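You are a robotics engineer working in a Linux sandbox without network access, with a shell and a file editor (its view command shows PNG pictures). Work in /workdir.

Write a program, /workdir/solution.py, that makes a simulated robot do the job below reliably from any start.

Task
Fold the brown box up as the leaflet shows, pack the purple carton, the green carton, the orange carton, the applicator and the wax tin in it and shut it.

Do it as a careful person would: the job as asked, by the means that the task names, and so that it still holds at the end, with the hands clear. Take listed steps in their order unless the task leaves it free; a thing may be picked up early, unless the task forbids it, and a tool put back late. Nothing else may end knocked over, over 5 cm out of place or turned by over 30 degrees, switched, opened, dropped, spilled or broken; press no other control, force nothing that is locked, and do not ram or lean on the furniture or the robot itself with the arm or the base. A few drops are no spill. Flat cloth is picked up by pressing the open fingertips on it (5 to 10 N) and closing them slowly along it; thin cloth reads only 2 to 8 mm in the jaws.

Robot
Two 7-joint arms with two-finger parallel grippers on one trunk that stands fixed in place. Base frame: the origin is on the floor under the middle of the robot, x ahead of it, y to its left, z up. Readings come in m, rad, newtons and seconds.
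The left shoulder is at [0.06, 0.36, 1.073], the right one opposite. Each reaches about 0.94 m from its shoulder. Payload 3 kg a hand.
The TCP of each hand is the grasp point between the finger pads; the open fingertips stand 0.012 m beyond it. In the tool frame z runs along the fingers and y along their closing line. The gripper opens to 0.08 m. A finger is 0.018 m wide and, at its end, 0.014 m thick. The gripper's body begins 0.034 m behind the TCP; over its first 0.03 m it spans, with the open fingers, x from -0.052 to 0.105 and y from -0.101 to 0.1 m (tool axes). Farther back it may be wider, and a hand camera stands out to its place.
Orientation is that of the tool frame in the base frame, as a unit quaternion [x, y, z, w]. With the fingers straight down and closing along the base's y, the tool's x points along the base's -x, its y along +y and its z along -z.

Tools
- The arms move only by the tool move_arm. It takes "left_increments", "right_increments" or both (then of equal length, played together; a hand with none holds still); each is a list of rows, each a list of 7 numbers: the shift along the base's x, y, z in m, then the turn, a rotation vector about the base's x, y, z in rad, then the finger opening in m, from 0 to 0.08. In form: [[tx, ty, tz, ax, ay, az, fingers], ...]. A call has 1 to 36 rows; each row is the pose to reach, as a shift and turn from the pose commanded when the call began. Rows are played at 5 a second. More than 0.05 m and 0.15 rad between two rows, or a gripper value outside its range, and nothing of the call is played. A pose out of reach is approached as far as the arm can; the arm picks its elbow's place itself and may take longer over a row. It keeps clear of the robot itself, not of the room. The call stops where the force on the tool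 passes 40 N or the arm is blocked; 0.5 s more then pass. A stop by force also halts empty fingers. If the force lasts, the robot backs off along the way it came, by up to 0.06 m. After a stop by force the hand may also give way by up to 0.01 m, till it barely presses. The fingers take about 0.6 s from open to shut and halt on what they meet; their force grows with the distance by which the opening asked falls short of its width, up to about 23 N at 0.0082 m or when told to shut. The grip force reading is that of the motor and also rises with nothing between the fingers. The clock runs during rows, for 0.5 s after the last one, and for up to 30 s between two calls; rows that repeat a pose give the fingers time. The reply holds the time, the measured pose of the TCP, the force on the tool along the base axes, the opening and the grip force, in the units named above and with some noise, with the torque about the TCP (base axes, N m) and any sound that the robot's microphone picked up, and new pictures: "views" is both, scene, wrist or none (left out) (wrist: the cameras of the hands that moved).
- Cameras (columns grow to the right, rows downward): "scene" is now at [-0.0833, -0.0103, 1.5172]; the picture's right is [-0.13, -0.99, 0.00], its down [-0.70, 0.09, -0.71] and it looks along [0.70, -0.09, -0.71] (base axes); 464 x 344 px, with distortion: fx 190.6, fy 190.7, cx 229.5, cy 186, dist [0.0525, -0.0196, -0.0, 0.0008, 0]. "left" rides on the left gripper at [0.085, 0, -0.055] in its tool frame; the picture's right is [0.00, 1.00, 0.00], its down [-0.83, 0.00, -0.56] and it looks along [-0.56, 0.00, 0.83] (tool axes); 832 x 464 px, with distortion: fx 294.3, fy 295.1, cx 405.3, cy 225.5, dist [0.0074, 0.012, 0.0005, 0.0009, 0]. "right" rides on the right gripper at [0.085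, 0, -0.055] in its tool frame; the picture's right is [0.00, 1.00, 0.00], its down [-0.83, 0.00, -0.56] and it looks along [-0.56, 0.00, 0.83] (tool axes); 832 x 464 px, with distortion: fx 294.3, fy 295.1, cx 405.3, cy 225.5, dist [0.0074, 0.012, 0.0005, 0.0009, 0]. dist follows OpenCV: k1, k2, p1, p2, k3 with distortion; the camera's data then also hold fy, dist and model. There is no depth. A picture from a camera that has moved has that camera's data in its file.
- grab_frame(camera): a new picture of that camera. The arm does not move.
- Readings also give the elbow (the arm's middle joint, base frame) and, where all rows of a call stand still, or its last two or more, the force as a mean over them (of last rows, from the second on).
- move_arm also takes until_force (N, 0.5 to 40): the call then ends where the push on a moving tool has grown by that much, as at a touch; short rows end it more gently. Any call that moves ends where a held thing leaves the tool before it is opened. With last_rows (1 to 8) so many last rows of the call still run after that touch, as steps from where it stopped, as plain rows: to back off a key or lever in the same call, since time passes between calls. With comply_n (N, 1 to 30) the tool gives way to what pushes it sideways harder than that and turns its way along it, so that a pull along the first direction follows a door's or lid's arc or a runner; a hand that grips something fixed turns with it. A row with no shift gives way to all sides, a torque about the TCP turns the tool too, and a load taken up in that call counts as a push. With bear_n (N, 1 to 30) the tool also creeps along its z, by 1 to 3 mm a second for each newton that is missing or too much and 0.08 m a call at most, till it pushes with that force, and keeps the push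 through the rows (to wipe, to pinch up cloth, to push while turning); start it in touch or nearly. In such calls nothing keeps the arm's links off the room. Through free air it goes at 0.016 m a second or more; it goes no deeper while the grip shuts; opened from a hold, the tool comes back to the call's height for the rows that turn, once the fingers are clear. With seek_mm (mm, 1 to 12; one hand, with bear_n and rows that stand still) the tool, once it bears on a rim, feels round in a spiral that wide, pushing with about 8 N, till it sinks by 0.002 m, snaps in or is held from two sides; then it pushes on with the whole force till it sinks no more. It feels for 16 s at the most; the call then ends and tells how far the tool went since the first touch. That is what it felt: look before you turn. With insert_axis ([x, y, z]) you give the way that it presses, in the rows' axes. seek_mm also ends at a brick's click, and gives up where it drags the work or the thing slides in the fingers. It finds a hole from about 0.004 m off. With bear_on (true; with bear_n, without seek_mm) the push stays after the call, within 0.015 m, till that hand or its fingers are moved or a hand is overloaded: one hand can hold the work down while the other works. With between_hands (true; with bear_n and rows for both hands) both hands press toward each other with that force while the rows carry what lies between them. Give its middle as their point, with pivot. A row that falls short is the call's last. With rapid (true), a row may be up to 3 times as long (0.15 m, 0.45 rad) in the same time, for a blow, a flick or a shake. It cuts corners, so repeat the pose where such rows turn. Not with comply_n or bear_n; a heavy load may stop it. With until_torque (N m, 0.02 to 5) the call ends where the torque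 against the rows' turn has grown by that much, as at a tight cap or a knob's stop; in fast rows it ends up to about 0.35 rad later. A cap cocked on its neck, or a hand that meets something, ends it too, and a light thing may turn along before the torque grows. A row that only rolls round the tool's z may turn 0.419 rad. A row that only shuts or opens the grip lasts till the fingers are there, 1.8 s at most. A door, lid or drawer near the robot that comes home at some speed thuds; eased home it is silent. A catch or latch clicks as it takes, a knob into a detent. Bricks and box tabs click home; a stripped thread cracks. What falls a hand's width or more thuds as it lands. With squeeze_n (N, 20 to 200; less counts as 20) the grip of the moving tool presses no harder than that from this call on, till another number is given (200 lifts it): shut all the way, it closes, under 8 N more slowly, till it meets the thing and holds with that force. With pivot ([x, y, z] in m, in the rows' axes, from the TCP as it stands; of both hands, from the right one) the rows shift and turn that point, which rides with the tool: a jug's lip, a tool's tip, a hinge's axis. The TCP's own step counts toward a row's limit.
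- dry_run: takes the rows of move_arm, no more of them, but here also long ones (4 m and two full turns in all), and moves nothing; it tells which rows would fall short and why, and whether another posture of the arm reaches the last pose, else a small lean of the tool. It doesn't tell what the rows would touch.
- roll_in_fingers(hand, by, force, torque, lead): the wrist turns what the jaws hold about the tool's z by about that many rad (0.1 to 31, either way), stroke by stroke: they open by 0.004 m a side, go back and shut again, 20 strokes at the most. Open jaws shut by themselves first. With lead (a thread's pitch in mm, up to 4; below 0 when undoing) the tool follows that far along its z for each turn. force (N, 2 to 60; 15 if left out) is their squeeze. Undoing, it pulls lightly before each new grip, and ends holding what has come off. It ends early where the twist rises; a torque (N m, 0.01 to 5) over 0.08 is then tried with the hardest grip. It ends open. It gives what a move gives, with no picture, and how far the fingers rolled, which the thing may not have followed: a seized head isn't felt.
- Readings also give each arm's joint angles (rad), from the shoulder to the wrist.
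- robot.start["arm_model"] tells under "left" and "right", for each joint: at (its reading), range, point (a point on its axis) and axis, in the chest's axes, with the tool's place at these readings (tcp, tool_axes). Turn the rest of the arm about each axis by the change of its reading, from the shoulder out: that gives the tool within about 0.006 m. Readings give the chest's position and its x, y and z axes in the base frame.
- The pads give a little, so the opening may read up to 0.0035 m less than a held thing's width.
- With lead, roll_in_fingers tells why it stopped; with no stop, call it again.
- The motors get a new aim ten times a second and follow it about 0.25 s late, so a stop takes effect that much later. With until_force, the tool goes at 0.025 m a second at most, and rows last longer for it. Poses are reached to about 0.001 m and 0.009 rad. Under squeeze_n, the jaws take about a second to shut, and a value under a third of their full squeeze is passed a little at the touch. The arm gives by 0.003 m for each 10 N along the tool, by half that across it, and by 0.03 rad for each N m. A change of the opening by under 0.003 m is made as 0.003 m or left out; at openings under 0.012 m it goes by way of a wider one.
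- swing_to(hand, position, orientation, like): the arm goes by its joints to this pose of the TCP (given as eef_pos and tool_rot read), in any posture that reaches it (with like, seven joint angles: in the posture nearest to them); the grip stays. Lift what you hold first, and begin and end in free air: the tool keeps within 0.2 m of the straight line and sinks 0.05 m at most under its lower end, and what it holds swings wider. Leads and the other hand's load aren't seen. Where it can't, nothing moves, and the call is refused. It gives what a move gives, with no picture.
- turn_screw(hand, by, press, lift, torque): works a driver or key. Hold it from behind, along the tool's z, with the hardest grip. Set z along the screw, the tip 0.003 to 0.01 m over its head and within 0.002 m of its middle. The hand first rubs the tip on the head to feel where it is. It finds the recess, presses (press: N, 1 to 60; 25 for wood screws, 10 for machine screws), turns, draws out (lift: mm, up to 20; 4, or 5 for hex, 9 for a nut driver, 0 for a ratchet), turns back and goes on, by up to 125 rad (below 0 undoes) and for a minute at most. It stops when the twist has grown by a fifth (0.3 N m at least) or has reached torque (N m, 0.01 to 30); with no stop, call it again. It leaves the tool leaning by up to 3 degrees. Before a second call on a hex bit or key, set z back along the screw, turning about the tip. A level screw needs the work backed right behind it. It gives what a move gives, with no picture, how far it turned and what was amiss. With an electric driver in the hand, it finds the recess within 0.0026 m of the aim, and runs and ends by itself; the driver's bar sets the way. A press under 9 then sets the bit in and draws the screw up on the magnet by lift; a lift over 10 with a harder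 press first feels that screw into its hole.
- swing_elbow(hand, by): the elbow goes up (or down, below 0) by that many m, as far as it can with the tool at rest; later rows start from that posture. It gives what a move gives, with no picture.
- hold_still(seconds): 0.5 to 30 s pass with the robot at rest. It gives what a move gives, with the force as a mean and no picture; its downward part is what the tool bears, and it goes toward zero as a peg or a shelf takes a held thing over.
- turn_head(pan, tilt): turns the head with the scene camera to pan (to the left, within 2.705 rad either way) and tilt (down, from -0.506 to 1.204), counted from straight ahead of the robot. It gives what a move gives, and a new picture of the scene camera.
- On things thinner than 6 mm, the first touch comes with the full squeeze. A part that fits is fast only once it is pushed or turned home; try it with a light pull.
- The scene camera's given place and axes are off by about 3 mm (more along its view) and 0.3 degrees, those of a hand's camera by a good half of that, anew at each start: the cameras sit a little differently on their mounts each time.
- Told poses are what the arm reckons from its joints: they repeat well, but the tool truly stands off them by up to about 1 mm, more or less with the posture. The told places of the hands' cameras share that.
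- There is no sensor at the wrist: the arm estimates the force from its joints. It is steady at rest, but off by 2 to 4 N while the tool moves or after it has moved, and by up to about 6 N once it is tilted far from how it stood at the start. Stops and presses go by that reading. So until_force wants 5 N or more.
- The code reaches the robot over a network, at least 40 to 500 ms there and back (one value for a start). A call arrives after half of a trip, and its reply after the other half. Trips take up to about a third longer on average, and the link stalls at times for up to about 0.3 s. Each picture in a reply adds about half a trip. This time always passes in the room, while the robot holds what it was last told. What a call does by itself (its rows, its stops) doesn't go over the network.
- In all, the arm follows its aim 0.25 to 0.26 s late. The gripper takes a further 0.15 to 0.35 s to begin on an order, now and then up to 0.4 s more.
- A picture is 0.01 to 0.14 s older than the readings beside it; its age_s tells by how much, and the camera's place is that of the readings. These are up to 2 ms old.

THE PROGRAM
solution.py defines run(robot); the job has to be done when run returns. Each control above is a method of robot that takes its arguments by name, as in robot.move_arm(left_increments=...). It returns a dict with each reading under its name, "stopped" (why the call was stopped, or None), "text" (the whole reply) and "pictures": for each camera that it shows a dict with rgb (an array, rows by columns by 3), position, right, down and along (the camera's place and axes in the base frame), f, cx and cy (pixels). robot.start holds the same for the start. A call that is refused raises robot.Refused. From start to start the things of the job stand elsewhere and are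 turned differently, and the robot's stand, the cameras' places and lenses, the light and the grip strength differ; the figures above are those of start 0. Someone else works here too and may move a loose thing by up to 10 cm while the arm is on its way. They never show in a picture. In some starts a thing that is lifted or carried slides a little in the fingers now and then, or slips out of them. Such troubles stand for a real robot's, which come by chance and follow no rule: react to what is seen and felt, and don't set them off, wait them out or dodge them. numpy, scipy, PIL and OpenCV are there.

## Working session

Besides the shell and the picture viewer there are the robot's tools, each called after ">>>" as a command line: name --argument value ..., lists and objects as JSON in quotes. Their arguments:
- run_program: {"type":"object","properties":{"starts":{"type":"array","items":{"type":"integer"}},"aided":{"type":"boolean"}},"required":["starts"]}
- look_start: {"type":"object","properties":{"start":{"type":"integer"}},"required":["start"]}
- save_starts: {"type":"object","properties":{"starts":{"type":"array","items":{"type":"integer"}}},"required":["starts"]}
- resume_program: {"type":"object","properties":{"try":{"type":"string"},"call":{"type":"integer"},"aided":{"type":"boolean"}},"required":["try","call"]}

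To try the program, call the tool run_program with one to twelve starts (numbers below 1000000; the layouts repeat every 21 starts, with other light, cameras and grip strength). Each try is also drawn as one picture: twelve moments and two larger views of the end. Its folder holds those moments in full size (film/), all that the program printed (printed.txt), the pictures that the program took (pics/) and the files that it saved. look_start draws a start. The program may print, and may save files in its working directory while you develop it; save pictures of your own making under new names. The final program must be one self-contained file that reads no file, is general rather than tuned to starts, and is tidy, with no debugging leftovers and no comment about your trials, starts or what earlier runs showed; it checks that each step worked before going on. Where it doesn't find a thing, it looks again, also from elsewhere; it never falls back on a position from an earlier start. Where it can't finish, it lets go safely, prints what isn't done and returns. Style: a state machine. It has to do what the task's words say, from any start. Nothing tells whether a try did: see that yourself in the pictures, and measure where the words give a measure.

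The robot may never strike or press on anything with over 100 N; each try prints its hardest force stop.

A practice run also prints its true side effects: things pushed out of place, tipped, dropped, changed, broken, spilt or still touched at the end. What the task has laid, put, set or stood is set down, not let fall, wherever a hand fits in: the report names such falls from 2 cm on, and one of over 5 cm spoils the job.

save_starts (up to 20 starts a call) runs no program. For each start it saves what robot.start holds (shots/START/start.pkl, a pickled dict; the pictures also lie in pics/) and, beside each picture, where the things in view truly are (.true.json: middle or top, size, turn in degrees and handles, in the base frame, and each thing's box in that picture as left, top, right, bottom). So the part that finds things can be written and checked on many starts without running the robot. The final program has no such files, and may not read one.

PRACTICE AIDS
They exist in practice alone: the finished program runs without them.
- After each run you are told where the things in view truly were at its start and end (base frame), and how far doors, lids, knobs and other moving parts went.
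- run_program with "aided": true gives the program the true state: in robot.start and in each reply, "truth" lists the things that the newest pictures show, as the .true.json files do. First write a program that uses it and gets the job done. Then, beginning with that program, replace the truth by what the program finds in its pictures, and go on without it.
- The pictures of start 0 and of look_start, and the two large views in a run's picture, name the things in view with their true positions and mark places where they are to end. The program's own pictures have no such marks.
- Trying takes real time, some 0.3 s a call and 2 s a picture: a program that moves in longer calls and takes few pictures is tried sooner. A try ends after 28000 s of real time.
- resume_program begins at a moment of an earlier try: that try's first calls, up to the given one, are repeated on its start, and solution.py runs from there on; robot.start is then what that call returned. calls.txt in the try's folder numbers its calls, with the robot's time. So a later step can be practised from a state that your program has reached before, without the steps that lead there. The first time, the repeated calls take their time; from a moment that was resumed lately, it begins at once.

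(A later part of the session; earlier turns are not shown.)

```bash
cd /workdir; cat src/d_hands.py
```

```text
# ---------------------------------------------------------------------------- folding moves

def widest_roll(gap):
    """The roll at which the palm of a hand standing on its inner finger nears the table."""
    overhang = 94 - gap / 2
    return math.degrees(math.acos(4 / math.hypot(46, overhang))) - atand(overhang, 46)


def plan_bend(crease, most, overhang):
    """The inset and the (roll, gap, opening asked) rows that bend a panel by rolling and closing."""
    fold = crease.fold
    for roll in np.arange(-20 if overhang else -1 if fold < 9 else 0.5, 26):
        inset = crease.inset_for(roll)
        hooked = crease.edge_in_hand(inset, fold, roll)[1]
        if hooked < 23:
            break
    asked = 76.9 if overhang or fold >= 22 else 74 if fold < 9 else 75.4
    gap, rows = 80, [(roll, 79, asked)] * 3
    while roll + 2.5 < widest_roll(gap) - 1 and fold < most:
        roll += 2.5
        while crease.edge_in_hand(inset, fold, roll)[1] < hooked and fold < 90 + roll:
            fold += 0.25
        gap = crease.gap_at(inset, fold, roll)
        asked = gap - 3 if gap <= asked - 0.05 else asked
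        rows.append((roll, gap - 1, asked))
    if hooked > 18:
        while fold < min(most, 104 + roll) and gap > 17:
            gap -= 3.05
            roll = min(roll, widest_roll(gap - 2))
            while crease.gap_at(inset, fold, roll) > gap and fold < most:
                fold += 0.25
            rows.append((roll, gap - 1, gap - 3))
        rows += plan_tip_push(inset, fold, most, roll, gap, rows[-1][2], 5)
    return inset, rows[0][0], rows


def plan_overfold(crease, most):
    """The same for a standing panel that is to be pushed over and down."""
    for first_roll in range(24, 0, -1):
        inset = crease.inset_for(first_roll)
        if crease.edge_in_hand(inset, crease.fold, first_roll)[1] > 20:
            break
    fold, roll, gap, rows = crease.fold, first_roll, 80, []
    while fold < 90 + roll:
        gap -= 3.05
        roll = min(roll + 2, widest_roll(gap - 2) - 1)
        while crease.gap_at(inset, fold, roll) > gap and fold < most:
            fold += 0.25
        rows.append((roll, gap - 1, gap - 2))
    return inset, first_roll, rows + plan_tip_push(inset, fold, most, roll, gap, gap - 2, 4)


def plan_tip_push(inset, fold, most, roll, gap, asked, step):
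    """Rows in which the outer fingertip follows one spot of the panel over the crease."""
    radius, rows = (gap + 9) * sind(roll) / sind(fold), []
    while fold < most:
        fold = min(most, fold + step)
        out = inset + radius * cosd(fold) + 1.5 * sind(fold)
        up = radius * sind(fold) - 1.5 * cosd(fold) - 1.5
        gap = math.hypot(out, up) - 9
        asked = gap - 2 if gap <= asked - 1.05 else asked
        rows.append((atand(up, out), gap, asked))
    return rows


Hold = collections.namedtuple('Hold', 'hand spot camera opening lean')
FRONT_HOLD = Hold(LEFT, (65, -155), (1, 0), 66, 0)
HOLDS = {'near side': Hold(RIGHT, (-40, 20), (-1, 0), 80, 0), 'far side': FRONT_HOLD,
         'near back ear': FRONT_HOLD, 'far back ear': FRONT_HOLD,
         'far front ear': Hold(LEFT, (68, -188), (0, -1), 30, 14),
         'near front ear': Hold(RIGHT, (0, 170), (0, 1), 80, 0)}


class Hands:
    """The moves that fold the box. Each starts and ends with the fingers clear of the card."""

    SINK = 0.45     # mm that an arm's aim must sink for each newton of push
    SWAY = 0.1      # mm that a pressing fingertip strays forward for each newton
    DENT = 0.45     # mm that the card gives under a touch
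    DWELL = 5       # s for which a fold is held; it then keeps 0.6 of its angle

    def __init__(self, arms):
        self.arms = arms
        self.holder = LEFT
        self.clicked = False    # whether the front wall's tabs were heard to click into their slots

    # ---- one finger holds the sheet down, the other folds the panel beyond the crease

    def roll_of(self, crease):
        return math.degrees(math.asin(self.arms.pose(RIGHT)[1].apply(UP) @ crease.outward))

    def height_of(self, crease, across):
        """The height of the point that lies across mm outward of the right fingertips' middle."""
        return crease.local(self.arms.tip(RIGHT))[1] + across * sind(self.roll_of(crease))

    def press_down(self, crease, roll, gap, height, force, extra_roll):
        """Sinks the inner finger onto the sheet until it pushes with about that force."""
        shares = np.minimum(1, np.arange(1, 9) / 7)
        extra_roll += 0.07 * force - 0.5 * crease.outward[0]
        bottom = CARD - self.SINK * force
        poses = [(*crease.stance(s, roll + s * extra_roll, gap, height + s * (bottom - height)), gap) for s in shares]
        rows = np.array(self.arms.increments(crease.stance(0, roll, gap, height), poses))
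        rows[:, 0] -= self.SWAY * force * shares / 1000
        return self.arms.rows(RIGHT, rows)

    def pry(self, crease):
        """Cracks a flat crease: the outer finger pinches the panel's edge and rolls it up."""
        arms, inset, force = self.arms, 9, 19
        gap = crease.width + inset - 9
        roll = -math.degrees(3.9 / (gap + 9))
        arms.travel(RIGHT, *crease.stance(inset + 16, roll, gap, 14), gap)
        arms.move(RIGHT, crease.stance(inset + 16, roll, gap, 2), step=0.001, until_force=5)
        table = self.height_of(crease, gap / 2 + 9) - CARD + self.DENT
        arms.must(RIGHT, crease.stance(inset + 16, roll, gap, table + 10), crease.stance(inset - 5, roll, gap, table + 10),
                  crease.stance(inset - 5, roll, gap, table + 5.6), step=0.006)
        arms.move(RIGHT, crease.stance(inset + 2, roll, gap, table + 5.1), step=0.002)
        if self.press_down(crease, roll, gap, CARD + 1.2, force, 0.6) and self.level(crease, gap, table, force):
            asked = gap
            for squeeze in (4.8, 3.1, 3.1):
                asked -= squeeze
                if not arms.rows(RIGHT, [[*(-0.0005 * crease.outward), 0, 0, 0, asked / 1000]] * 3) or arms.grip(RIGHT) > 6:
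                    break
            gap = arms.gap(RIGHT)
            poses = [(*crease.stance(r * inset / 520, r, gap - min(3, r / 10) * inset / 26), asked)
                     for r in np.linspace(1.25, widest_roll(gap) + 3.5, 14)]
            if not arms.reply['stopped']:
                arms.rows(RIGHT, arms.increments(crease.stance(0, 0, gap), poses))
        self.step_off(crease)

    def level(self, crease, gap, table, force):
        """Trims roll and push until the outer finger just grazes the table."""
        for _ in range(3):
            roll, lack = self.roll_of(crease), force - self.arms.force(RIGHT)[2]
            high = self.height_of(crease, gap / 2) - table - 0.1
            if abs(high) < 0.2 and abs(lack) < 4:
                break
            poses = [(*crease.stance(0, roll - s * math.degrees(high / (gap + 9)), gap, CARD - 0.4 * lack * s), gap)
                     for s in (0.33, 0.67, 1)]
            if not self.arms.rows(RIGHT, self.arms.increments(crease.stance(0, roll, gap), poses)):
                return False
        return True

    def bend(self, crease, most, overhang=False):
        """Bends a panel whose edge is off the table, up to the given fold."""
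        self.stroke(crease, *plan_bend(crease, most, overhang), force=20)
        self.step_off(crease)

    def overfold(self, crease, most):
        """Folds a standing panel nearly flat onto the sheet, so that it stays upright."""
        if self.stroke(crease, *plan_overfold(crease, most), force=18):
            self.arms.wait(self.DWELL)
        self.step_off(crease)

    def stroke(self, crease, inset, roll, rows, force):
        """Stands the inner finger on the sheet and plays the rows. Tells whether they ran to their end."""
        arms = self.arms
        tip, turn = crease.stance(inset - 4, roll, 80, 4.8)
        arms.must(RIGHT, *arms.route(RIGHT, tip - turn.apply(UP * 0.035), turn, 80), (tip - turn.apply(UP * 0.006), turn))
        arms.move(RIGHT, (tip, turn), crease.stance(inset + 1.5, roll, 80, 4.8), step=0.002)
        going = self.press_down(crease, roll, 80, self.height_of(crease, -49), force, 0)
        for _ in range(2):
            lack = force - arms.force(RIGHT)[2]
            if going and abs(lack) >= 3:
                going = arms.nudge(RIGHT, [-UP * 0.0004 * lack * s for s in (0.33, 0.67, 1)])
        start = crease.stance(0, roll, 80)
        while rows and going:
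            poses = [(*crease.stance(0, r, gap), asked) for r, gap, asked in rows[:36]]
            going = arms.rows(RIGHT, arms.increments(start, poses))
            start, rows = poses[-1], rows[36:]
        return going

    def step_off(self, crease):
        """Takes the weight off the inner finger, opens outward and withdraws."""
        arms = self.arms
        rise = min(0.011, 0.003 + 0.0004 * max(arms.force(RIGHT)[2], 0))
        free = arms.tip(RIGHT)[2] + 0.003
        for _ in range(3):
            if arms.nudge(RIGHT, [UP * rise / 2, UP * rise]) or arms.tip(RIGHT)[2] > free:
                break
        tip, turn = arms.pose(RIGHT)
        across, gap = turn.apply([0, 1, 0]), arms.gap(RIGHT)
        across *= np.sign(across @ crease.outward)
        path = [(tip + across * (g - gap) / 2000, turn, g) for g in np.linspace(gap, 80, 2 + int((80 - gap) / 10))[1:]]
        back = path[-1][0] - turn.apply(UP * 0.03)
        away = [(back, turn, 80), (back + UP * 0.05, crease.turn(0))]
        if not arms.move(RIGHT, *path, *away):
            arms.must(RIGHT, path[-1], *away)

    def carry(self, box, goal):
        """Slides the box to the goal by its near side wall."""
        arms, fold = self.arms, box.folds['near side']

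        def grip_at(place, radius):
            crease = Crease(place, 'near side')
            return crease.point(radius * cosd(fold), 1.5 + radius * sind(fold)), crease.turn(fold - 90)

        arms.travel(RIGHT, *grip_at(box, 75), 30)
        arms.must(RIGHT, grip_at(box, 33), step=0.015)
        arms.set_jaws(RIGHT, 0)
        arms.move(RIGHT, grip_at(goal, 33), step=0.012)
        arms.set_jaws(RIGHT, 30)
        arms.must(RIGHT, grip_at(goal, 80), step=0.02)

    # ---- one hand keeps the box still

    def press_sheet(self, box, hold):
        """Presses the flat sheet on the table with both fingertips, and keeps pressing."""
        arms, force, hand, camera = self.arms, 18, hold.hand, box.way(*hold.camera, 0)
        turn = tool_turn(-UP * cosd(hold.lean) - camera * sind(hold.lean), camera)
        arms.travel(hand, box.point(*hold.spot, 14), turn, hold.opening)
        arms.must(hand, (box.point(*hold.spot, 4.5 + 9 * sind(hold.lean)), turn), step=0.003)
        push = np.array([-self.SWAY * force, 0, -1.5 - 0.42 * force]) / 1000
        arms.nudge(hand, [push * s for s in np.linspace(0.125, 1, 8)])
        self.keep_pressing(hand, force)

    def press_back_ears(self, box):
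        """The right palm bears on the back ears, which keeps the sides upright and the box still."""
        turn = tool_turn(-UP, box.way(0, 1, 0))
        self.arms.travel(RIGHT, box.point(0, 117, 18), turn, 30)
        self.arms.move(RIGHT, (box.point(0, 117, 0), turn), step=0.002)
        self.keep_pressing(RIGHT, 16)

    def keep_pressing(self, hand, force):
        self.holder = hand
        if not self.arms.nudge(hand, [np.zeros(3)] * 4, bear_n=force, bear_on=True):
            raise Setback(f'the {hand} hand could not hold the box down')

    def stop_pressing(self, hand):
        self.arms.nudge(hand, [UP * z for z in (0.005, 0.012, 0.04, 0.08)])

    def grip_near_side(self, box, y, pitch):
        arms, turn = self.arms, tool_turn(box.way(0, sind(pitch), -cosd(pitch)), box.way(0, -1, 0))
        tip, self.holder = box.point(101.5, y, 8 + pitch), LEFT
        arms.travel(LEFT, tip - turn.apply(UP * 0.05), turn, 30)
        arms.must(LEFT, (tip, turn), step=0.02)
        arms.set_jaws(LEFT, 0)
        arms.shift(LEFT, -UP * 0.0015)

    def release_near_side(self):
        tip, turn = self.arms.aim[LEFT]
        self.arms.must(LEFT, *[(tip + UP * 0.0015, turn, 30)] * 3, (tip - turn.apply(UP * 0.05), turn), step=0.02)

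    # ---- the sides

    def push_side(self, hand, box, side, most):
        """Closed fingers fold a side wall over, so far that it springs back to upright."""
        arms, crease, lean = self.arms, Crease(box, side), 24 if hand == LEFT else 0
        turn = tool_turn(-sind(lean) * crease.outward - cosd(lean) * UP, crease.outward)

        def pushing(fold, clear=0.0):
            radius, down = (np.interp(fold + lean, [85, 95], ends) for ends in ([53, 44], [9, 0]))
            out = radius * cosd(fold) + 1.5 * sind(fold) + 9 * cosd(lean) - down * sind(lean)
            up = 1.5 + radius * sind(fold) - 1.5 * cosd(fold) - 9 * sind(lean) - down * cosd(lean)
            return crease.point(out + clear, max(up, 12)) + box.way(0, -0.062, 0), turn

        folds = np.linspace(crease.fold, most, 30)
        path, axis = [pushing(crease.fold, 12), *map(pushing, folds)], turn.apply([1, 0, 0])
        sway = np.clip(lean_needed(hand, path, axis), 17, 20) if hand == LEFT else 0
        beside, *path = (leaned(pose, axis, sway) for pose in path)
        arms.travel(hand, *beside, 0, height=0.85)
        arms.move(hand, *path)
        arms.wait(self.DWELL)
        reached = folds[np.argmin([np.linalg.norm(arms.tip(hand) - tip) for tip, _ in path])]
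        back = [leaned(pushing(fold), axis, sway) for fold in np.linspace(reached, 0.6 * reached - 20, 7)[1:]]
        arms.must(hand, *back, (back[-1][0] + crease.outward * 0.008 + UP * 0.02, back[-1][1]))

    # ---- the ears

    def sweep_ear(self, hand, box, ear, most):
        """The outer finger folds the ear in while the inner one keeps the side wall from tipping."""
        arms, (sx, sy) = self.arms, np.sign(PANELS[ear].hinge)
        side, camera = box.folds[PANELS[ear].parent], -1 if ear == 'far front ear' else 1

        def pose(x, y, swing):
            turn = tool_turn(-UP, box.way(camera * cosd(swing), -camera * sx * sy * sind(swing), 0))
            upright, axis = (box.point(sx * x, sy * y, 16), turn), box.way(0, 1, 0)
            return leaned(upright, axis, lean_needed(hand, [upright], axis, 0.028), 0.028)

        def backed(swing):
            return pose(85 + 8 * min(1, (42 - swing) / 25) + 47 * sind(swing), 38 + 47 * cosd(swing), swing)

        def pushing(fold, clear=0.0):
            off = 9 * abs(cosd(fold)) + 7 * abs(sind(fold)) + 1.5 + clear
            x = 101.5 + 20 * cosd(side + 6 * cosd(fold)) - 42 * sind(fold) + off * cosd(fold)
            return pose(x, 41.5 + 42 * cosd(fold) + off * sind(fold), 0)

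        arms.travel(hand, *backed(42), 80, height=0.85)
        arms.must(hand, *map(backed, np.linspace(42, -8, 14)), *map(pushing, np.linspace(52, most, 13)))
        arms.wait(self.DWELL)
        rest = 0.6 * most - 10
        tip, turn = pushing(rest, 4)
        arms.must(hand, *map(pushing, np.linspace(most - 15, rest, 4)), (tip, turn), (tip + UP * 0.09, turn))

    def tuck_ear(self, box, ear):
        """Closed fingers fold a back ear on, until it stays out of the back wall's way."""
        sx, turn = np.sign(PANELS[ear].hinge[0]), tool_turn(-UP, box.way(0, 1, 0))

        def pushing(fold, z=30):
            off = 14 * abs(cosd(fold)) + 9 * abs(sind(fold)) + 1.5
            x, y = 101.5 - 38 * sind(fold) + off * cosd(fold), 88.5 + 38 * cosd(fold) + off * sind(fold)
            return box.point(sx * x, y, z), turn

        start = box.folds[ear] - 18
        self.arms.travel(RIGHT, *pushing(start), 0, height=0.84)
        self.arms.must(RIGHT, *map(pushing, np.linspace(start, 146, 18)))
        self.arms.wait(self.DWELL)
        self.arms.must(RIGHT, *map(pushing, np.linspace(134, 76, 6)), pushing(76, 85))

    # ---- the front wall

    FRONT_X = 45    # where along the front wall the left hand works

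    def pull_front(self, box):
        """Cracks the front wall's crease by pulling at the standing inner wall."""
        arms, crease = self.arms, Crease(box, 'front', self.FRONT_X)
        slope = sum(box.folds[name] for name in ('front', 'ridge', 'inner'))

        def grip_at(fold, slope, along=39):
            return (crease.point(53 * cosd(fold) + along * cosd(slope), 1.5 + 53 * sind(fold) + along * sind(slope)),
                    crease.turn(slope - 90))

        pull = [grip_at(f, np.interp(f, [crease.fold, max(50, crease.fold + 10)], [slope, 100]))
                for f in np.linspace(crease.fold, 80, 20)]
        pull += [grip_at(f, 68 + 0.4 * f) for f in np.linspace(70, 42, 4)]
        path = [grip_at(crease.fold, slope, 85), *pull, grip_at(42, 84.8, 85)]
        lean = lean_needed(LEFT, path, box.way(0, 1, 0))
        above, *pull, away = (leaned(pose, box.way(0, 1, 0), lean) for pose in path)
        arms.travel(LEFT, *above, 40, height=0.88)
        arms.must(LEFT, pull[0], step=0.02)
        arms.set_jaws(LEFT, 0)
        arms.move(LEFT, *pull[1:])
        arms.must(LEFT, *[(*arms.aim[LEFT], 40)] * 3, away)

    def roll_front(self, box):
        """Stands the front wall up, rolls the inner wall over the ears and presses its tabs into their slots."""
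        arms, crease, axis = self.arms, Crease(box, 'front', self.FRONT_X), box.way(0, 1, 0)
        slope = sum(box.folds[name] for name in ('front', 'ridge', 'inner'))

        def inner_at(out, up, roll, gap):
            return crease.point(out + gap / 2 * cosd(roll), up + gap / 2 * sind(roll)), crease.turn(roll), gap

        def outer_at(up, roll, gap, asked):
            return crease.point(2 - gap / 2 * cosd(roll), up - gap / 2 * sind(roll)), crease.turn(roll), asked

        def pushing(fold, slope, roll, gap):
            back = 14 * np.clip((190 + roll - slope) / 20, 0, 1)
            return inner_at(53 * cosd(fold) + 34 * cosd(slope) + 1.5 * sind(slope) + back * cosd(roll),
                            1.5 + 53 * sind(fold) + 34 * sind(slope) - 1.5 * cosd(slope) + back * sind(roll), roll, gap)

        if slope - crease.fold > 85:
            over = [inner_at(15, 72, -40, 56), inner_at(-20, 69, -40, 52)]
        else:
            over = [pushing(crease.fold + (85 - crease.fold) * s, slope + (125 - slope) * s, -22 - 20 * s, 50)
                    for s in np.linspace(0, 1, 8)] + [pushing(86, 140, -42, 56), pushing(88, 155, -42, 52)]
        over += [inner_at(*p) for p in ((-34, 62, -40, 48), (-36, 54, -36, 46), (-35, 46, -28, 41), (-31, 36, -15, 34),
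                                        (-25, 29, -5, 27), (-19, 25, 0, 21))]
        ends = [outer_at(*p) for p in ((14, 8, 24, 24), (14, 8, 15, 0), (14, -14, 12, 0), (3, 0, 10, 0))]
        lean = lean_needed(LEFT, over + ends, axis, 0.04)
        *over, wide, pinched, wrung, pressed = (leaned(p, axis, lean, 0.04) for p in over + ends)
        clicks = arms.clicks
        if crease.fold > 80:
            arms.travel(LEFT, wide[0] - wide[1].apply(UP * 0.07), wide[1], 60)
            arms.must(LEFT, (*wide[:2], 60), step=0.008)
        else:
            self.press_back_ears(box)
            arms.travel(LEFT, over[0][0] + crease.outward * 0.012, *over[0][1:], height=0.89)
            arms.must(LEFT, *over, step=0.005)
            self.stop_pressing(RIGHT)
        for _ in range(5):
            arms.move(LEFT, wide, step=0.003)
            if arms.clicks > clicks:
                break
            for pose, step in ((pinched, 0.003), (wrung, 0.001), (pressed, 0.0015)):
                arms.move(LEFT, pose, step=step)
            arms.set_jaws(LEFT, 24)
        arms.move(LEFT, (*wide[:2], 40), (wide[0] - wide[1].apply(UP * 0.08), wide[1]), step=0.02)
        self.clicked = arms.clicks > clicks

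    def press_ridge(self, box):
        """Presses the tabs to the bottom of their slots. Gives the ridge's height, mm."""
        turn = tool_turn(-UP, box.way(1, 0, 0))
        self.arms.travel(RIGHT, box.point(0, -76, 66), turn, 0)
        self.arms.move(RIGHT, (box.point(0, -76, 45), turn), step=0.001)
        height = box.local(self.arms.tip(RIGHT))[2]
        self.arms.must(RIGHT, (box.point(0, -76, 90), turn), step=0.01)
        return height

    # ---- the back wall and the lid

    def lift_lid(self, box):
        """Cracks the back wall's crease by lifting the lid at its flap."""
        arms, flap = self.arms, box.folds['flap']

        def grip_at(fold, along=20):
            slope = fold + flap
            return (box.lid_point(fold, 0, -35, 172.5 + along * cosd(flap), along * sind(flap)),
                    tool_turn(box.way(0, -cosd(slope), -sind(slope)), box.way(-1, 0, 0)))

        arms.travel(RIGHT, *grip_at(box.folds['back'], 70), 30)
        arms.must(RIGHT, grip_at(box.folds['back']), step=0.02)
        arms.set_jaws(RIGHT, 0)
        arms.move(RIGHT, *map(grip_at, np.linspace(box.folds['back'], 60, 20)[1:]))
        arms.move(RIGHT, *map(grip_at, np.linspace(52, 16, 6)))
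        arms.must(RIGHT, *[(*arms.aim[RIGHT], 30)] * 3, grip_at(16, 70))

    @staticmethod
    def behind_lid(box, slope, x, gap):
        """Fingers that push the lid up from behind."""
        pitch = np.clip((75 - slope) * 0.35, 0, 18)
        turn = tool_turn(box.way(0, -sind(pitch), -cosd(pitch)), box.way(0, 1, 0))
        if slope < 90:
            return box.lid_point(slope, 0, x, 174, -1.5) + turn.apply([0.009, 0, 0.014]), turn, gap
        return box.lid_point(90, slope - 90, x, 160, -1.5) + turn.apply([0.009, 0, 0]), turn, gap

    def get_behind_lid(self, box, x, gap):
        slope = box.folds['back'] + box.folds['lid']
        tip, turn, _ = self.behind_lid(box, slope, x, gap)
        self.arms.travel(RIGHT, tip + box.way(0, 0.015, -0.004), turn, gap, height=max(0.95, tip[2] + 0.06))
        return slope

    def raise_back(self, box):
        """Pushes the back wall upright once; the lid then rests high enough to be shut later."""
        slope = self.get_behind_lid(box, 0, 60)
        self.arms.move(RIGHT, *(self.behind_lid(box, s, 0, 60) for s in np.linspace(slope, 100, 26)))
        tip, turn, _ = self.behind_lid(box, 42, 0, 60)
        tip += box.way(0, 0.015, 0)
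        self.arms.must(RIGHT, *(self.behind_lid(box, s, 0, 60) for s in np.linspace(100, 42, 10)),
                       (tip, turn), (tip + UP * 0.09, turn))

    @staticmethod
    def astride_lid(box, slope, x):
        """The right hand with one fingertip on the lid and the other's corner at x, by the far wing."""
        gap, gape = 66, 180 - slope
        dy = min(31.5 / max(sind(gape), 0.01), gap * cosd(20)) * np.clip((slope - 92) / 28, 0, 1)
        dx = math.sqrt(gap ** 2 - dy ** 2)
        along = np.interp(slope, [90, 120], [160, 150 - dy * cosd(gape)])
        flank = np.array([dy, -dx, 0]) / gap
        middle = np.array([-dx, -dy, 0]) / 2 - 9 * flank
        return (box.lid_point(90, slope - 90, x + dx, along, -1.5) + box.way(*middle) / 1000,
                tool_turn(-UP, box.way(*-flank)), gap)

    @staticmethod
    def beside_wing(box, slope, x):
        """The slanted left fingers with their tips' edge at x, by the near wing."""
        turn = tool_turn(box.way(-sind(55), 0, -cosd(55)), UP)
        return box.lid_point(90, slope - 90, x, 145, 28) - turn.apply([0.009, 0, 0]), turn, 0

    def shut_lid(self, box):
        """Swings the lid over, squeezes both wings in between the sides and pushes on. Gives the slope reached."""
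        arms = self.arms

        def both(slopes, xs):
            steps = list(np.broadcast(slopes, xs))
            return arms.follow({RIGHT: [self.astride_lid(box, s, -x) for s, x in steps],
                                LEFT: [self.beside_wing(box, s, x) for s, x in steps]})

        self.grip_near_side(box, -55, 24)
        slope = self.get_behind_lid(box, -95, 66)
        arms.must(RIGHT, *(self.behind_lid(box, s, -95, 66) for s in np.linspace(slope, 89.9, 14)),
                  *(self.astride_lid(box, s, -130) for s in np.linspace(92, 128, 13)))
        self.release_near_side()
        tip, turn = arms.aim[LEFT]
        beside, slanted, _ = self.beside_wing(box, 128, 160)
        arms.must(LEFT, (tip + box.way(0.06, -0.02, 0.01), turn, 0), (beside + box.way(0.01, -0.02, -0.01), slanted),
                  (beside, slanted), self.beside_wing(box, 128, 130))
        self.note('ready')
        both(128, np.linspace(130, 94, 10))
        self.note('squeezed')
        both(np.linspace(130, 153, 12), 94)
        self.note('down')
        both(153, np.linspace(94, 116, 5))
        self.note('let go')
        slopes = np.linspace(154.5, 180, 18)
        home = [self.astride_lid(box, s, -116) for s in slopes]
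        for first in range(0, 18, 3):
            if not arms.move(RIGHT, *home[first:first + 3]) or arms.force(RIGHT)[2] > 14:
                break
        self.note('home')
        reached = slopes[np.argmin([abs(tip[2] - arms.tip(RIGHT)[2]) for tip, *_ in home])]
        arms.shift(RIGHT, UP * 0.03, step=0.005)
        arms.shift(LEFT, box.way(0.05, 0, 0.03))
        arms.shift(RIGHT, UP * 0.1)
        return reached

    def press_lid(self, box):
        """Presses the lid home and holds it there until its creases have set. Gives its height, mm."""
        arms, turn = self.arms, tool_turn(-UP, box.way(0, 1, 0))
        home = box.point(-25, -45, 52.5), turn
        arms.travel(RIGHT, box.point(-25, -45, 125), turn, 50, height=0.9)
        arms.move(RIGHT, home, step=0.002, until_force=12)
        if box.local(arms.tip(RIGHT))[2] > 75:
            self.keep_pressing(RIGHT, 12)
            self.tuck_flap(box)
            arms.sync(RIGHT)
            arms.move(RIGHT, home, step=0.002, until_force=12)
        arms.wait(self.DWELL)
        height = box.local(arms.tip(RIGHT))[2]
        arms.shift(RIGHT, UP * 0.06, step=0.006)
        return height

    def tuck_flap(self, box):
        """The left fingers push the flap, whose edge stands on the ridge, into the box."""
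        turn = tool_turn(box.way(0, sind(45), -cosd(45)), UP)
        outside, inside = (box.point(25, y, 76) - turn.apply([0.009, 0, 0]) for y in (-108, -76))
        self.arms.travel(LEFT, outside, turn, 0, height=0.85)
        self.arms.move(LEFT, (inside, turn), step=0.002)
        self.note('tucked')
        self.arms.must(LEFT, (outside + UP * 0.03, turn), step=0.01)
        self.arms.park(LEFT)

    def retreat(self):
        """Lets go of whatever the hands touch and takes them up."""
        arms = self.arms
        for hand in (OTHER[self.holder], self.holder):
            if arms.tip(hand)[2] < TABLE + 0.24:
                arms.nudge(hand, [UP * 0.002, UP * 0.004])
                tip, turn = arms.pose(hand)
                opening = min(80, arms.gap(hand) + 16)
                back = tip - turn.apply(UP * 0.04)
                arms.move(hand, *[(tip, turn, opening)] * 3, (back, turn), (back + UP * 0.06, turn), step=0.015)

    def note(self, tag):
        pass
```

```bash
cd /workdir; cat src/f_job.py src/e_pack.py
```

```text
# ---------------------------------------------------------------------------- the job

class State(enum.Enum):
    SURVEY = 'find the blank'
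    SIDES = 'fold the sides up'
    EARS = 'fold the ears in'
    INNER = 'raise the inner wall'
    FRONT = 'raise the front wall'
    LOCK = 'lock the front wall with its tabs'
    FLAP = "fold the lid's flap"
    WINGS = "fold the lid's wings"
    BACK = 'raise the back wall'
    PACK = 'pack the goods'
    SHUT = 'shut the lid'
    DONE = 'done'


class Job:
    """The state machine. Each state's method makes at most one move and gives the next state.

    After each move the box is looked at, and the state judges the outcome from what is seen.
    """

    VISITS = {State.SURVEY: 4, State.SIDES: 50, State.EARS: 20, State.INNER: 40, State.FRONT: 12, State.LOCK: 10,
              State.FLAP: 40, State.WINGS: 40, State.BACK: 16, State.PACK: 40, State.SHUT: 10}

    def __init__(self, robot):
        self.arms = Arms(robot)
        self.hands = Hands(self.arms)
        self.eyes = Eyes(self.arms)
        self.packer = Packer(self.arms, self.eyes)
        self.state = State.SURVEY
        self.box = None
        self.due = None         # the look that the last move calls for
        self.pressed = False    # whether the lid has been pressed home since it was last swung

    def run(self):
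        visits, trouble = collections.Counter(), ''
        while self.state is not State.DONE and visits[self.state] < self.VISITS[self.state]:
            visits[self.state] += 1
            try:
                if trouble:
                    trouble = ''
                    self.withdraw()
                if self.due:
                    self.box, self.due = self.eyes.look(self.box, *self.due), None
                self.state = getattr(self, self.state.name.lower())()
            except Setback as setback:
                trouble = f' ({setback})'
                self.hands.note(f'lost SETBACK {setback}')
        self.withdraw()
        if self.state is not State.DONE:
            left = list(State)[list(State).index(self.state):-1]
            print(f'Could not {self.state.value}{trouble}. Not done: ' + '; '.join(state.value for state in left) + '.')

    def withdraw(self):
        """Lets go and parks both hands, as far as they can."""
        for step in (self.hands.retreat, lambda: self.arms.park(LEFT), lambda: self.arms.park(RIGHT)):
            with contextlib.suppress(Setback):
                step()

    def expect(self, focus, *moved):
        """Notes which panels the coming move will fold, and the Y at which to look afterwards."""
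        self.due = focus, moved

    def fold_of(self, name):
        return self.box.folds[name]

    # ---- keeping the box where the hands can work on it

    def workplace(self, front, rear):
        """The place by the table's edge with that many mm free towards the tray and the towel."""
        room = self.eyes.room
        x = room.edge + (0.11 if room.edge < 0.545 else 0.10)
        tray, towel = (p[np.abs(p[:, 0] - x) < 0.11, 1] for p in (room.tray, room.towel))
        y = max(-0.19, towel.max(initial=-1) + rear / 1000)
        return Box(x, min(y, tray.min(initial=1) - front / 1000), math.pi, self.box.folds)

    def bring_to(self, goal, focus, inward=25, sideways=20, askew=6):
        """Carries the box to the goal if it has strayed too far. Tells whether it did."""
        off = goal.local(self.box.origin)
        if abs(off[0]) < inward and abs(off[1]) < sideways and abs(math.degrees(wrap(self.box.yaw - goal.yaw))) < askew:
            return False
        self.expect(focus)
        self.hands.carry(self.box, goal)
        self.box = goal
        return True

    def bend_on(self, name, focus, most, stand=60, overfold=None):
        """The next stroke on a panel, chosen by how far it stands up."""
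        crease = Crease(self.box, name)
        overhang = crease.point(crease.width, 0)[0] < self.eyes.room.edge - 0.02
        self.expect(focus, name)
        if crease.fold < 3.8 and not overhang:
            self.hands.pry(crease)
        elif crease.fold < stand:
            self.hands.bend(crease, most, overhang)
        else:
            self.hands.overfold(crease, overfold)

    def fold_held(self, move, name, most):
        """One hand holds the sheet down while the other makes the move."""
        hold = HOLDS[name]
        worker = OTHER[hold.hand]
        self.expect(0, name)
        self.arms.park(worker)
        self.hands.press_sheet(self.box, hold)
        move(worker, self.box, name, most)
        self.arms.park(worker)
        self.hands.stop_pressing(hold.hand)

    # ---- the states

    def survey(self):
        self.box = self.eyes.survey()
        self.expect(0)
        return State.SIDES

    def sides(self):
        if self.fold_of('near side') > 52 and self.bring_to(self.workplace(230, 385), 0):
            return State.SIDES
        for side in SIDES:
            if self.fold_of(side) < 19:
                self.bend_on(side, 0, 66)
            elif self.fold_of(side) < 79:
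                self.fold_held(self.hands.push_side, side, 147)
            else:
                continue
            return State.SIDES
        return State.EARS

    def ears(self):
        for ear in BACK_EARS + FRONT_EARS:
            least, most = (40, 105) if ear in BACK_EARS else (72, 138)
            if self.fold_of(ear) < least:
                if not self.bring_to(self.workplace(230, 385), 0, 12, 12, 4):
                    self.fold_held(self.hands.sweep_ear, ear, most)
                return State.EARS
        return State.INNER

    def inner(self):
        if Crease(self.box, 'ridge').fold >= 50:
            return State.FRONT
        if not self.bring_to(self.workplace(230, 385), -70):
            self.bend_on('ridge', -70, 130)
        return State.INNER

    def front(self):
        if self.fold_of('front') > 20:
            return State.LOCK
        if not self.bring_to(self.workplace(200, 385), -70, 12, 12, 4):
            self.expect(-70, 'front', 'ridge')
            self.hands.press_back_ears(self.box)
            self.hands.pull_front(self.box)
            self.hands.stop_pressing(RIGHT)
        return State.FRONT

    def lock(self):
        if self.hands.clicked and self.fold_of('front') > 80:
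            self.expect(150)
            self.box.folds.update(ridge=90.0, inner=90.0)
            if self.hands.press_ridge(self.box) < 57.5:
                return State.FLAP
            self.hands.clicked = False
            return State.LOCK
        self.expect(-70, 'front', 'ridge', 'inner', *BACK_EARS)
        self.hands.roll_front(self.box)
        self.box.folds.update(dict.fromkeys(['front', 'ridge', 'inner', *SIDES, *FRONT_EARS], 90.0))
        return State.LOCK

    def flap(self):
        if self.fold_of('flap') >= 99:
            return State.WINGS
        if not self.bring_to(self.workplace(130, 425), 220):
            self.bend_on('flap', 220, 140, overfold=178)
        return State.FLAP

    def wings(self):
        for wing in WINGS:
            if self.fold_of(wing) < 40:
                if not self.bring_to(self.workplace(130, 400), 220):
                    self.bend_on(wing, 220, 95)
                return State.WINGS
        return State.BACK

    def back(self):
        slope = self.fold_of('back') + self.fold_of('lid')
        if slope > 24:
            self.expect(-50)
            return State.PACK
        if self.bring_to(self.workplace(215, 350), 150, 12, 12, 4):
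            return State.BACK
        lacking = [ear for ear in BACK_EARS if self.fold_of(ear) < 76]
        self.expect(100, *lacking or ['back', 'lid'])
        self.arms.park(RIGHT)
        self.hands.grip_near_side(self.box, -30, 18)
        for ear in lacking:
            self.hands.tuck_ear(self.box, ear)
        if not lacking and slope < 9:
            self.hands.lift_lid(self.box)
        elif not lacking:
            self.hands.raise_back(self.box)
        self.hands.release_near_side()
        return State.BACK

    def pack(self):
        self.expect(-50)
        goods = self.eyes.find_goods(self.box)
        loose = [good for good in goods if not self.box.holds(good.foot)]
        if not loose:
            self.expect(100)
            return State.SHUT
        loose.sort(key=lambda good: np.linalg.norm(good.foot - self.box.point(*RELAY, 0)))
        for hand in (RIGHT, LEFT):
            for good in loose:
                others = [other for other in goods if other is not good] + tray_rim(self.eyes.room.tray)
                grasp = plan_grasp(hand, good, self.box, others)
                if grasp:
                    self.packer.pack(good, grasp, self.box, others)
                    return State.PACK
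        raise Setback(f'the {loose[0].name} is out of reach')

    def shut(self):
        gape = 180 - self.fold_of('back') - self.fold_of('lid')
        self.expect(0, 'back', 'lid')
        if gape < 10 and self.pressed:
            if min(map(self.fold_of, WINGS)) < 25:
                raise Setback('a wing of the lid lies outside the box')
            return State.DONE
        if gape < 25:
            self.pressed = self.hands.press_lid(self.box) < 58.5
            self.box.folds.update(back=90.0, lid=90.0 if self.pressed else 75.0)
        elif (slope := self.hands.shut_lid(self.box)) > 160:
            self.box.folds.update(dict.fromkeys(['back', *WINGS, *BACK_EARS], 90.0), lid=slope - 90)
        else:
            self.box.folds.update(back=60.0, lid=25.0)
        return State.SHUT


def run(robot):
    Job(robot).run()


# ---------------------------------------------------------------------------- packing

PLACES = {'purple carton': (-52, -25), 'green carton': (48, 40), 'orange carton': (-2, -22),
          'applicator': (50, -34), 'wax tin': (-40, 45)}
RELAY = (20, -170)      # where the left hand passes goods on to the right one
Grasp = collections.namedtuple('Grasp', 'hand tip turn opening pitch height')


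def hand_outline(opening):
    """Points on the underside of a hand, from its fingertips in the tool's axes."""
    points = [(x, y, 47) for x in (-24, 0, 24) for y in np.linspace(-103, 103, 37)]
    points += [(x, y, up) for x, up in ((-52, 57), (70, 62), (89, 62), (108, 62)) for y in (-17, 17)]
    points += [(x, s * (opening / 2 + y), up) for x in (-9, 9) for s in (-1, 1)
               for y, up in ((0, 0), (7, 0), (14, 0), (20, 24), (26, 32))]
    return np.array(points) * [0.001, 0.001, -0.001]


def height_under(points, box, goods):
    """The height of the box's walls or of the goods under the points."""
    x, y, _ = np.moveaxis((points - box.origin) @ box.turn.as_matrix() * 1000, -1, 0)
    within, around = (np.abs(x) < 98) & (np.abs(y) < 81), (np.abs(x) < 105) & (y > -95) & (y < 95)
    heights = np.where(around & ~within, TABLE + 0.055, TABLE + CARD / 1000)
    for good in goods:
        local = (points - good.foot) @ turn_about(UP, good.yaw).as_matrix() * 1000
        over = (np.abs(local[..., :2]) < np.array(good.size[:2]) / 2 + 1.5).all(-1)
        heights = np.maximum(heights, over * (good.foot[2] + good.size[2] / 1000))
    return heights


def tray_rim(tray):
    """The four sides of the tray's rim, with a margin, as things to keep clear of."""
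    corners = cv2.boxPoints(cv2.minAreaRect(np.float32(tray)))
    return [Good('rim', np.array([*(a + b) / 2, TABLE]), atand(*(b - a)[::-1]), (1000 * np.linalg.norm(b - a), 18, 10))
            for a, b in zip(corners, np.roll(corners, 1, 0))]


def plan_grasp(hand, good, box, others):
    """The plainest grasp across the good that is in reach and clear of the rest, or None.

    The right hand grasps from straight above, as it must in the box. The left one may lean.
    """
    if hand == RIGHT and good.foot[1] > 0.07:
        return None
    leans, round_good = hand == LEFT, good.name == TIN
    if round_good:
        yaws = [(yaw, 0) for yaw in range(0, 360, 15)]
    else:
        skews = (0, -15, 15, -30, 30, -40, 40) if leans else (0,)
        yaws = [(good.yaw + end + skew, skew) for end in (0, 180) for skew in skews]
    options = []
    for yaw, skew in yaws:
        twist = abs(wrap(math.radians(yaw + 180) - WRIST_MIDDLE[hand]))
        options += [(pitch + 2 * abs(roll) + height + 0.6 * abs(skew) + 4 * twist, yaw, skew, pitch, roll, height)
                    for pitch in (range(0, 46, 5) if leans else [0])
                    for roll in (range(-15, 16, 3) if leans and not round_good else [0])
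                    for height in range(9, good.size[2] - 4, 3) if twist < 2.6]
    for _, yaw, skew, pitch, roll, height in sorted(options):
        turn = (Rot.from_euler('ZY', [yaw, -pitch], degrees=True) * tool_turn(-UP, [1, 0, 0])
                * Rot.from_euler('x', roll, degrees=True))
        tip = good.foot + UP * height / 1000 + turn.apply(UP * 0.004 * sind(pitch))
        opening = good.size[1] / cosd(skew) + 18 * abs(tand(skew)) + 14
        if stretch(hand, tip, turn) < REACH + 0.002:
            points = tip + turn.apply(np.vstack([hand_outline(opening), hand_outline(good.size[1])]))
            if (points[:, 2] - np.maximum(height_under(points, box, others), good.foot[2])).min() > 0.002:
                return Grasp(hand, tip, turn, min(opening, 80), pitch, tip[2] - good.foot[2])
    return None


def plan_place(good, grasp, box, packed):
    """The free spot in the box nearest to the good's own place; if none is free, one on top of others."""
    length, width, height = good.size
    turn = tool_turn(-UP, box.way(0, 1, 0))
    spots = np.array(PLACES[good.name]) + np.mgrid[-120:121:3, -90:91:3].reshape(2, -1).T
    spots = spots[(np.abs(spots) < [88 - width / 2, 78 - length / 2]).all(1)]
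    feet = box.origin + box.turn.apply(np.column_stack([spots, np.zeros(len(spots))])) / 1000
    sole = np.mgrid[-0.5:0.5:5j, -0.5:0.5:9j, 0:1].reshape(3, -1).T * [width, length, 0] / 1000
    under = height_under(feet[:, None] + box.turn.apply(sole), box, packed)
    feet[:, 2] = under.max(1)
    hand = feet[:, None] + UP * grasp.height + turn.apply(hand_outline(width + 6))
    borne = (under > feet[:, 2:] - 0.003).mean(1)
    clear = (hand[..., 2] - height_under(hand, box, packed)).min(1) > 0
    cost = (np.linalg.norm(spots - PLACES[good.name], axis=1) + 300 * (feet[:, 2] > TABLE + 0.005) + 500 * (1 - borne)
            + 1000 * ~clear + 2000 * (feet[:, 2] + height / 1000 > TABLE + 0.052))
    return feet[np.argmin(cost)], turn


class Packer:
    """Picks goods up and sets them down."""

    def __init__(self, arms, eyes):
        self.arms, self.eyes = arms, eyes

    def approach(self, good, grasp, box, others):
        """Looks at the good from close by. Gives it with the grasp for where it lies now."""
        hand = grasp.hand
        self.arms.park(OTHER[hand])
        for _ in range(3):
            self.arms.travel(hand, grasp.tip - grasp.turn.apply(UP * 0.07), grasp.turn, 80)
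            seen = self.eyes.find_good(good.name, [self.eyes.view(hand)], box, good.foot)
            grasp = seen and plan_grasp(hand, seen, box, others)
            if not grasp:
                break
            if np.linalg.norm(seen.foot - good.foot) < 0.012:
                return seen, grasp
            good = seen
        raise Setback(f'the {good.name} is not where it was')

    def pick(self, good, grasp):
        arms, hand, back = self.arms, grasp.hand, -grasp.turn.apply(UP)
        arms.must(hand, *[(grasp.tip + back * 0.045, grasp.turn, grasp.opening)] * 3)
        if not arms.move(hand, (grasp.tip, grasp.turn), step=0.004, until_force=10):
            raise Setback(f'the fingers met something beside the {good.name}')
        arms.set_jaws(hand, 0)
        if not 0.5 * good.size[1] < arms.gap(hand) < good.size[1] + 8:
            raise Setback(f'the {good.name} is not between the fingers')
        self.carry(good, hand, (grasp.tip + back * 0.03, grasp.turn), step=0.01)

    def carry(self, good, hand, *waypoints, **options):
        """Moves with the good, and on if it slides in the fingers. Tells whether it arrived."""
        for _ in range(3):
            arrived = self.arms.move(hand, *waypoints, laden=True, **options)
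            if self.arms.gap(hand) < 0.4 * good.size[1]:
                raise Setback(f'the {good.name} slipped out')
            if arrived:
                return True
            waypoints = waypoints[-1:]
        return False

    def put(self, good, grasp, foot, turn, over, room=12, slack=0.012):
        """Carries the good so high over the table and lowers it until it touches down.

        If that is more than the slack too early, the good stays in the hand. Tells whether it was set down.
        """
        arms, hand, tip = self.arms, grasp.hand, foot + UP * grasp.height
        here, here_turn = arms.aim[hand]
        height = max(TABLE + over + grasp.height, here[2])
        if not (self.carry(good, hand, (np.array([*here[:2], height]), here_turn))
                and self.carry(good, hand, (np.array([*tip[:2], height]), turn), step=0.03)):
            return False
        self.note('over', good)
        arms.move(hand, (tip - UP * 0.003, turn), step=0.003, laden=True, until_force=7)
        self.note('down', good)
        if arms.gap(hand) > 0.4 * good.size[1] and arms.tip(hand)[2] > tip[2] + slack:
            self.carry(good, hand, (np.array([*tip[:2], height]), turn), step=0.02)
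            return False
        tip = arms.tip(hand)
        arms.must(hand, *[(tip, turn, good.size[1] + room)] * 4, (tip - turn.apply(UP * 0.03), turn),
                  (tip + UP * 0.11, turn), step=0.02)
        return True

    def pack(self, good, grasp, box, others):
        """The right hand puts the good in the box, the left one where the right can take it."""
        good, grasp = self.approach(good, grasp, box, others)
        self.pick(good, grasp)
        if grasp.hand == RIGHT and self.put(good, grasp, *plan_place(good, grasp, box, others), 0.074, 6):
            return
        ahead = -1 if grasp.hand == LEFT and grasp.pitch <= 10 else 1
        turn = tool_turn(box.way(0, ahead * sind(grasp.pitch), -cosd(grasp.pitch)), box.way(0, ahead, 0))
        for x in (0, 55, -55):
            if self.put(good, grasp, box.point(RELAY[0] + x, RELAY[1], 0), turn, 0.045):
                return
        self.put(good, grasp, grasp.tip - UP * grasp.height, grasp.turn, 0.045, slack=0.05)
        raise Setback(f'no room to set the {good.name} down')

    def note(self, tag, good):
        pass
```

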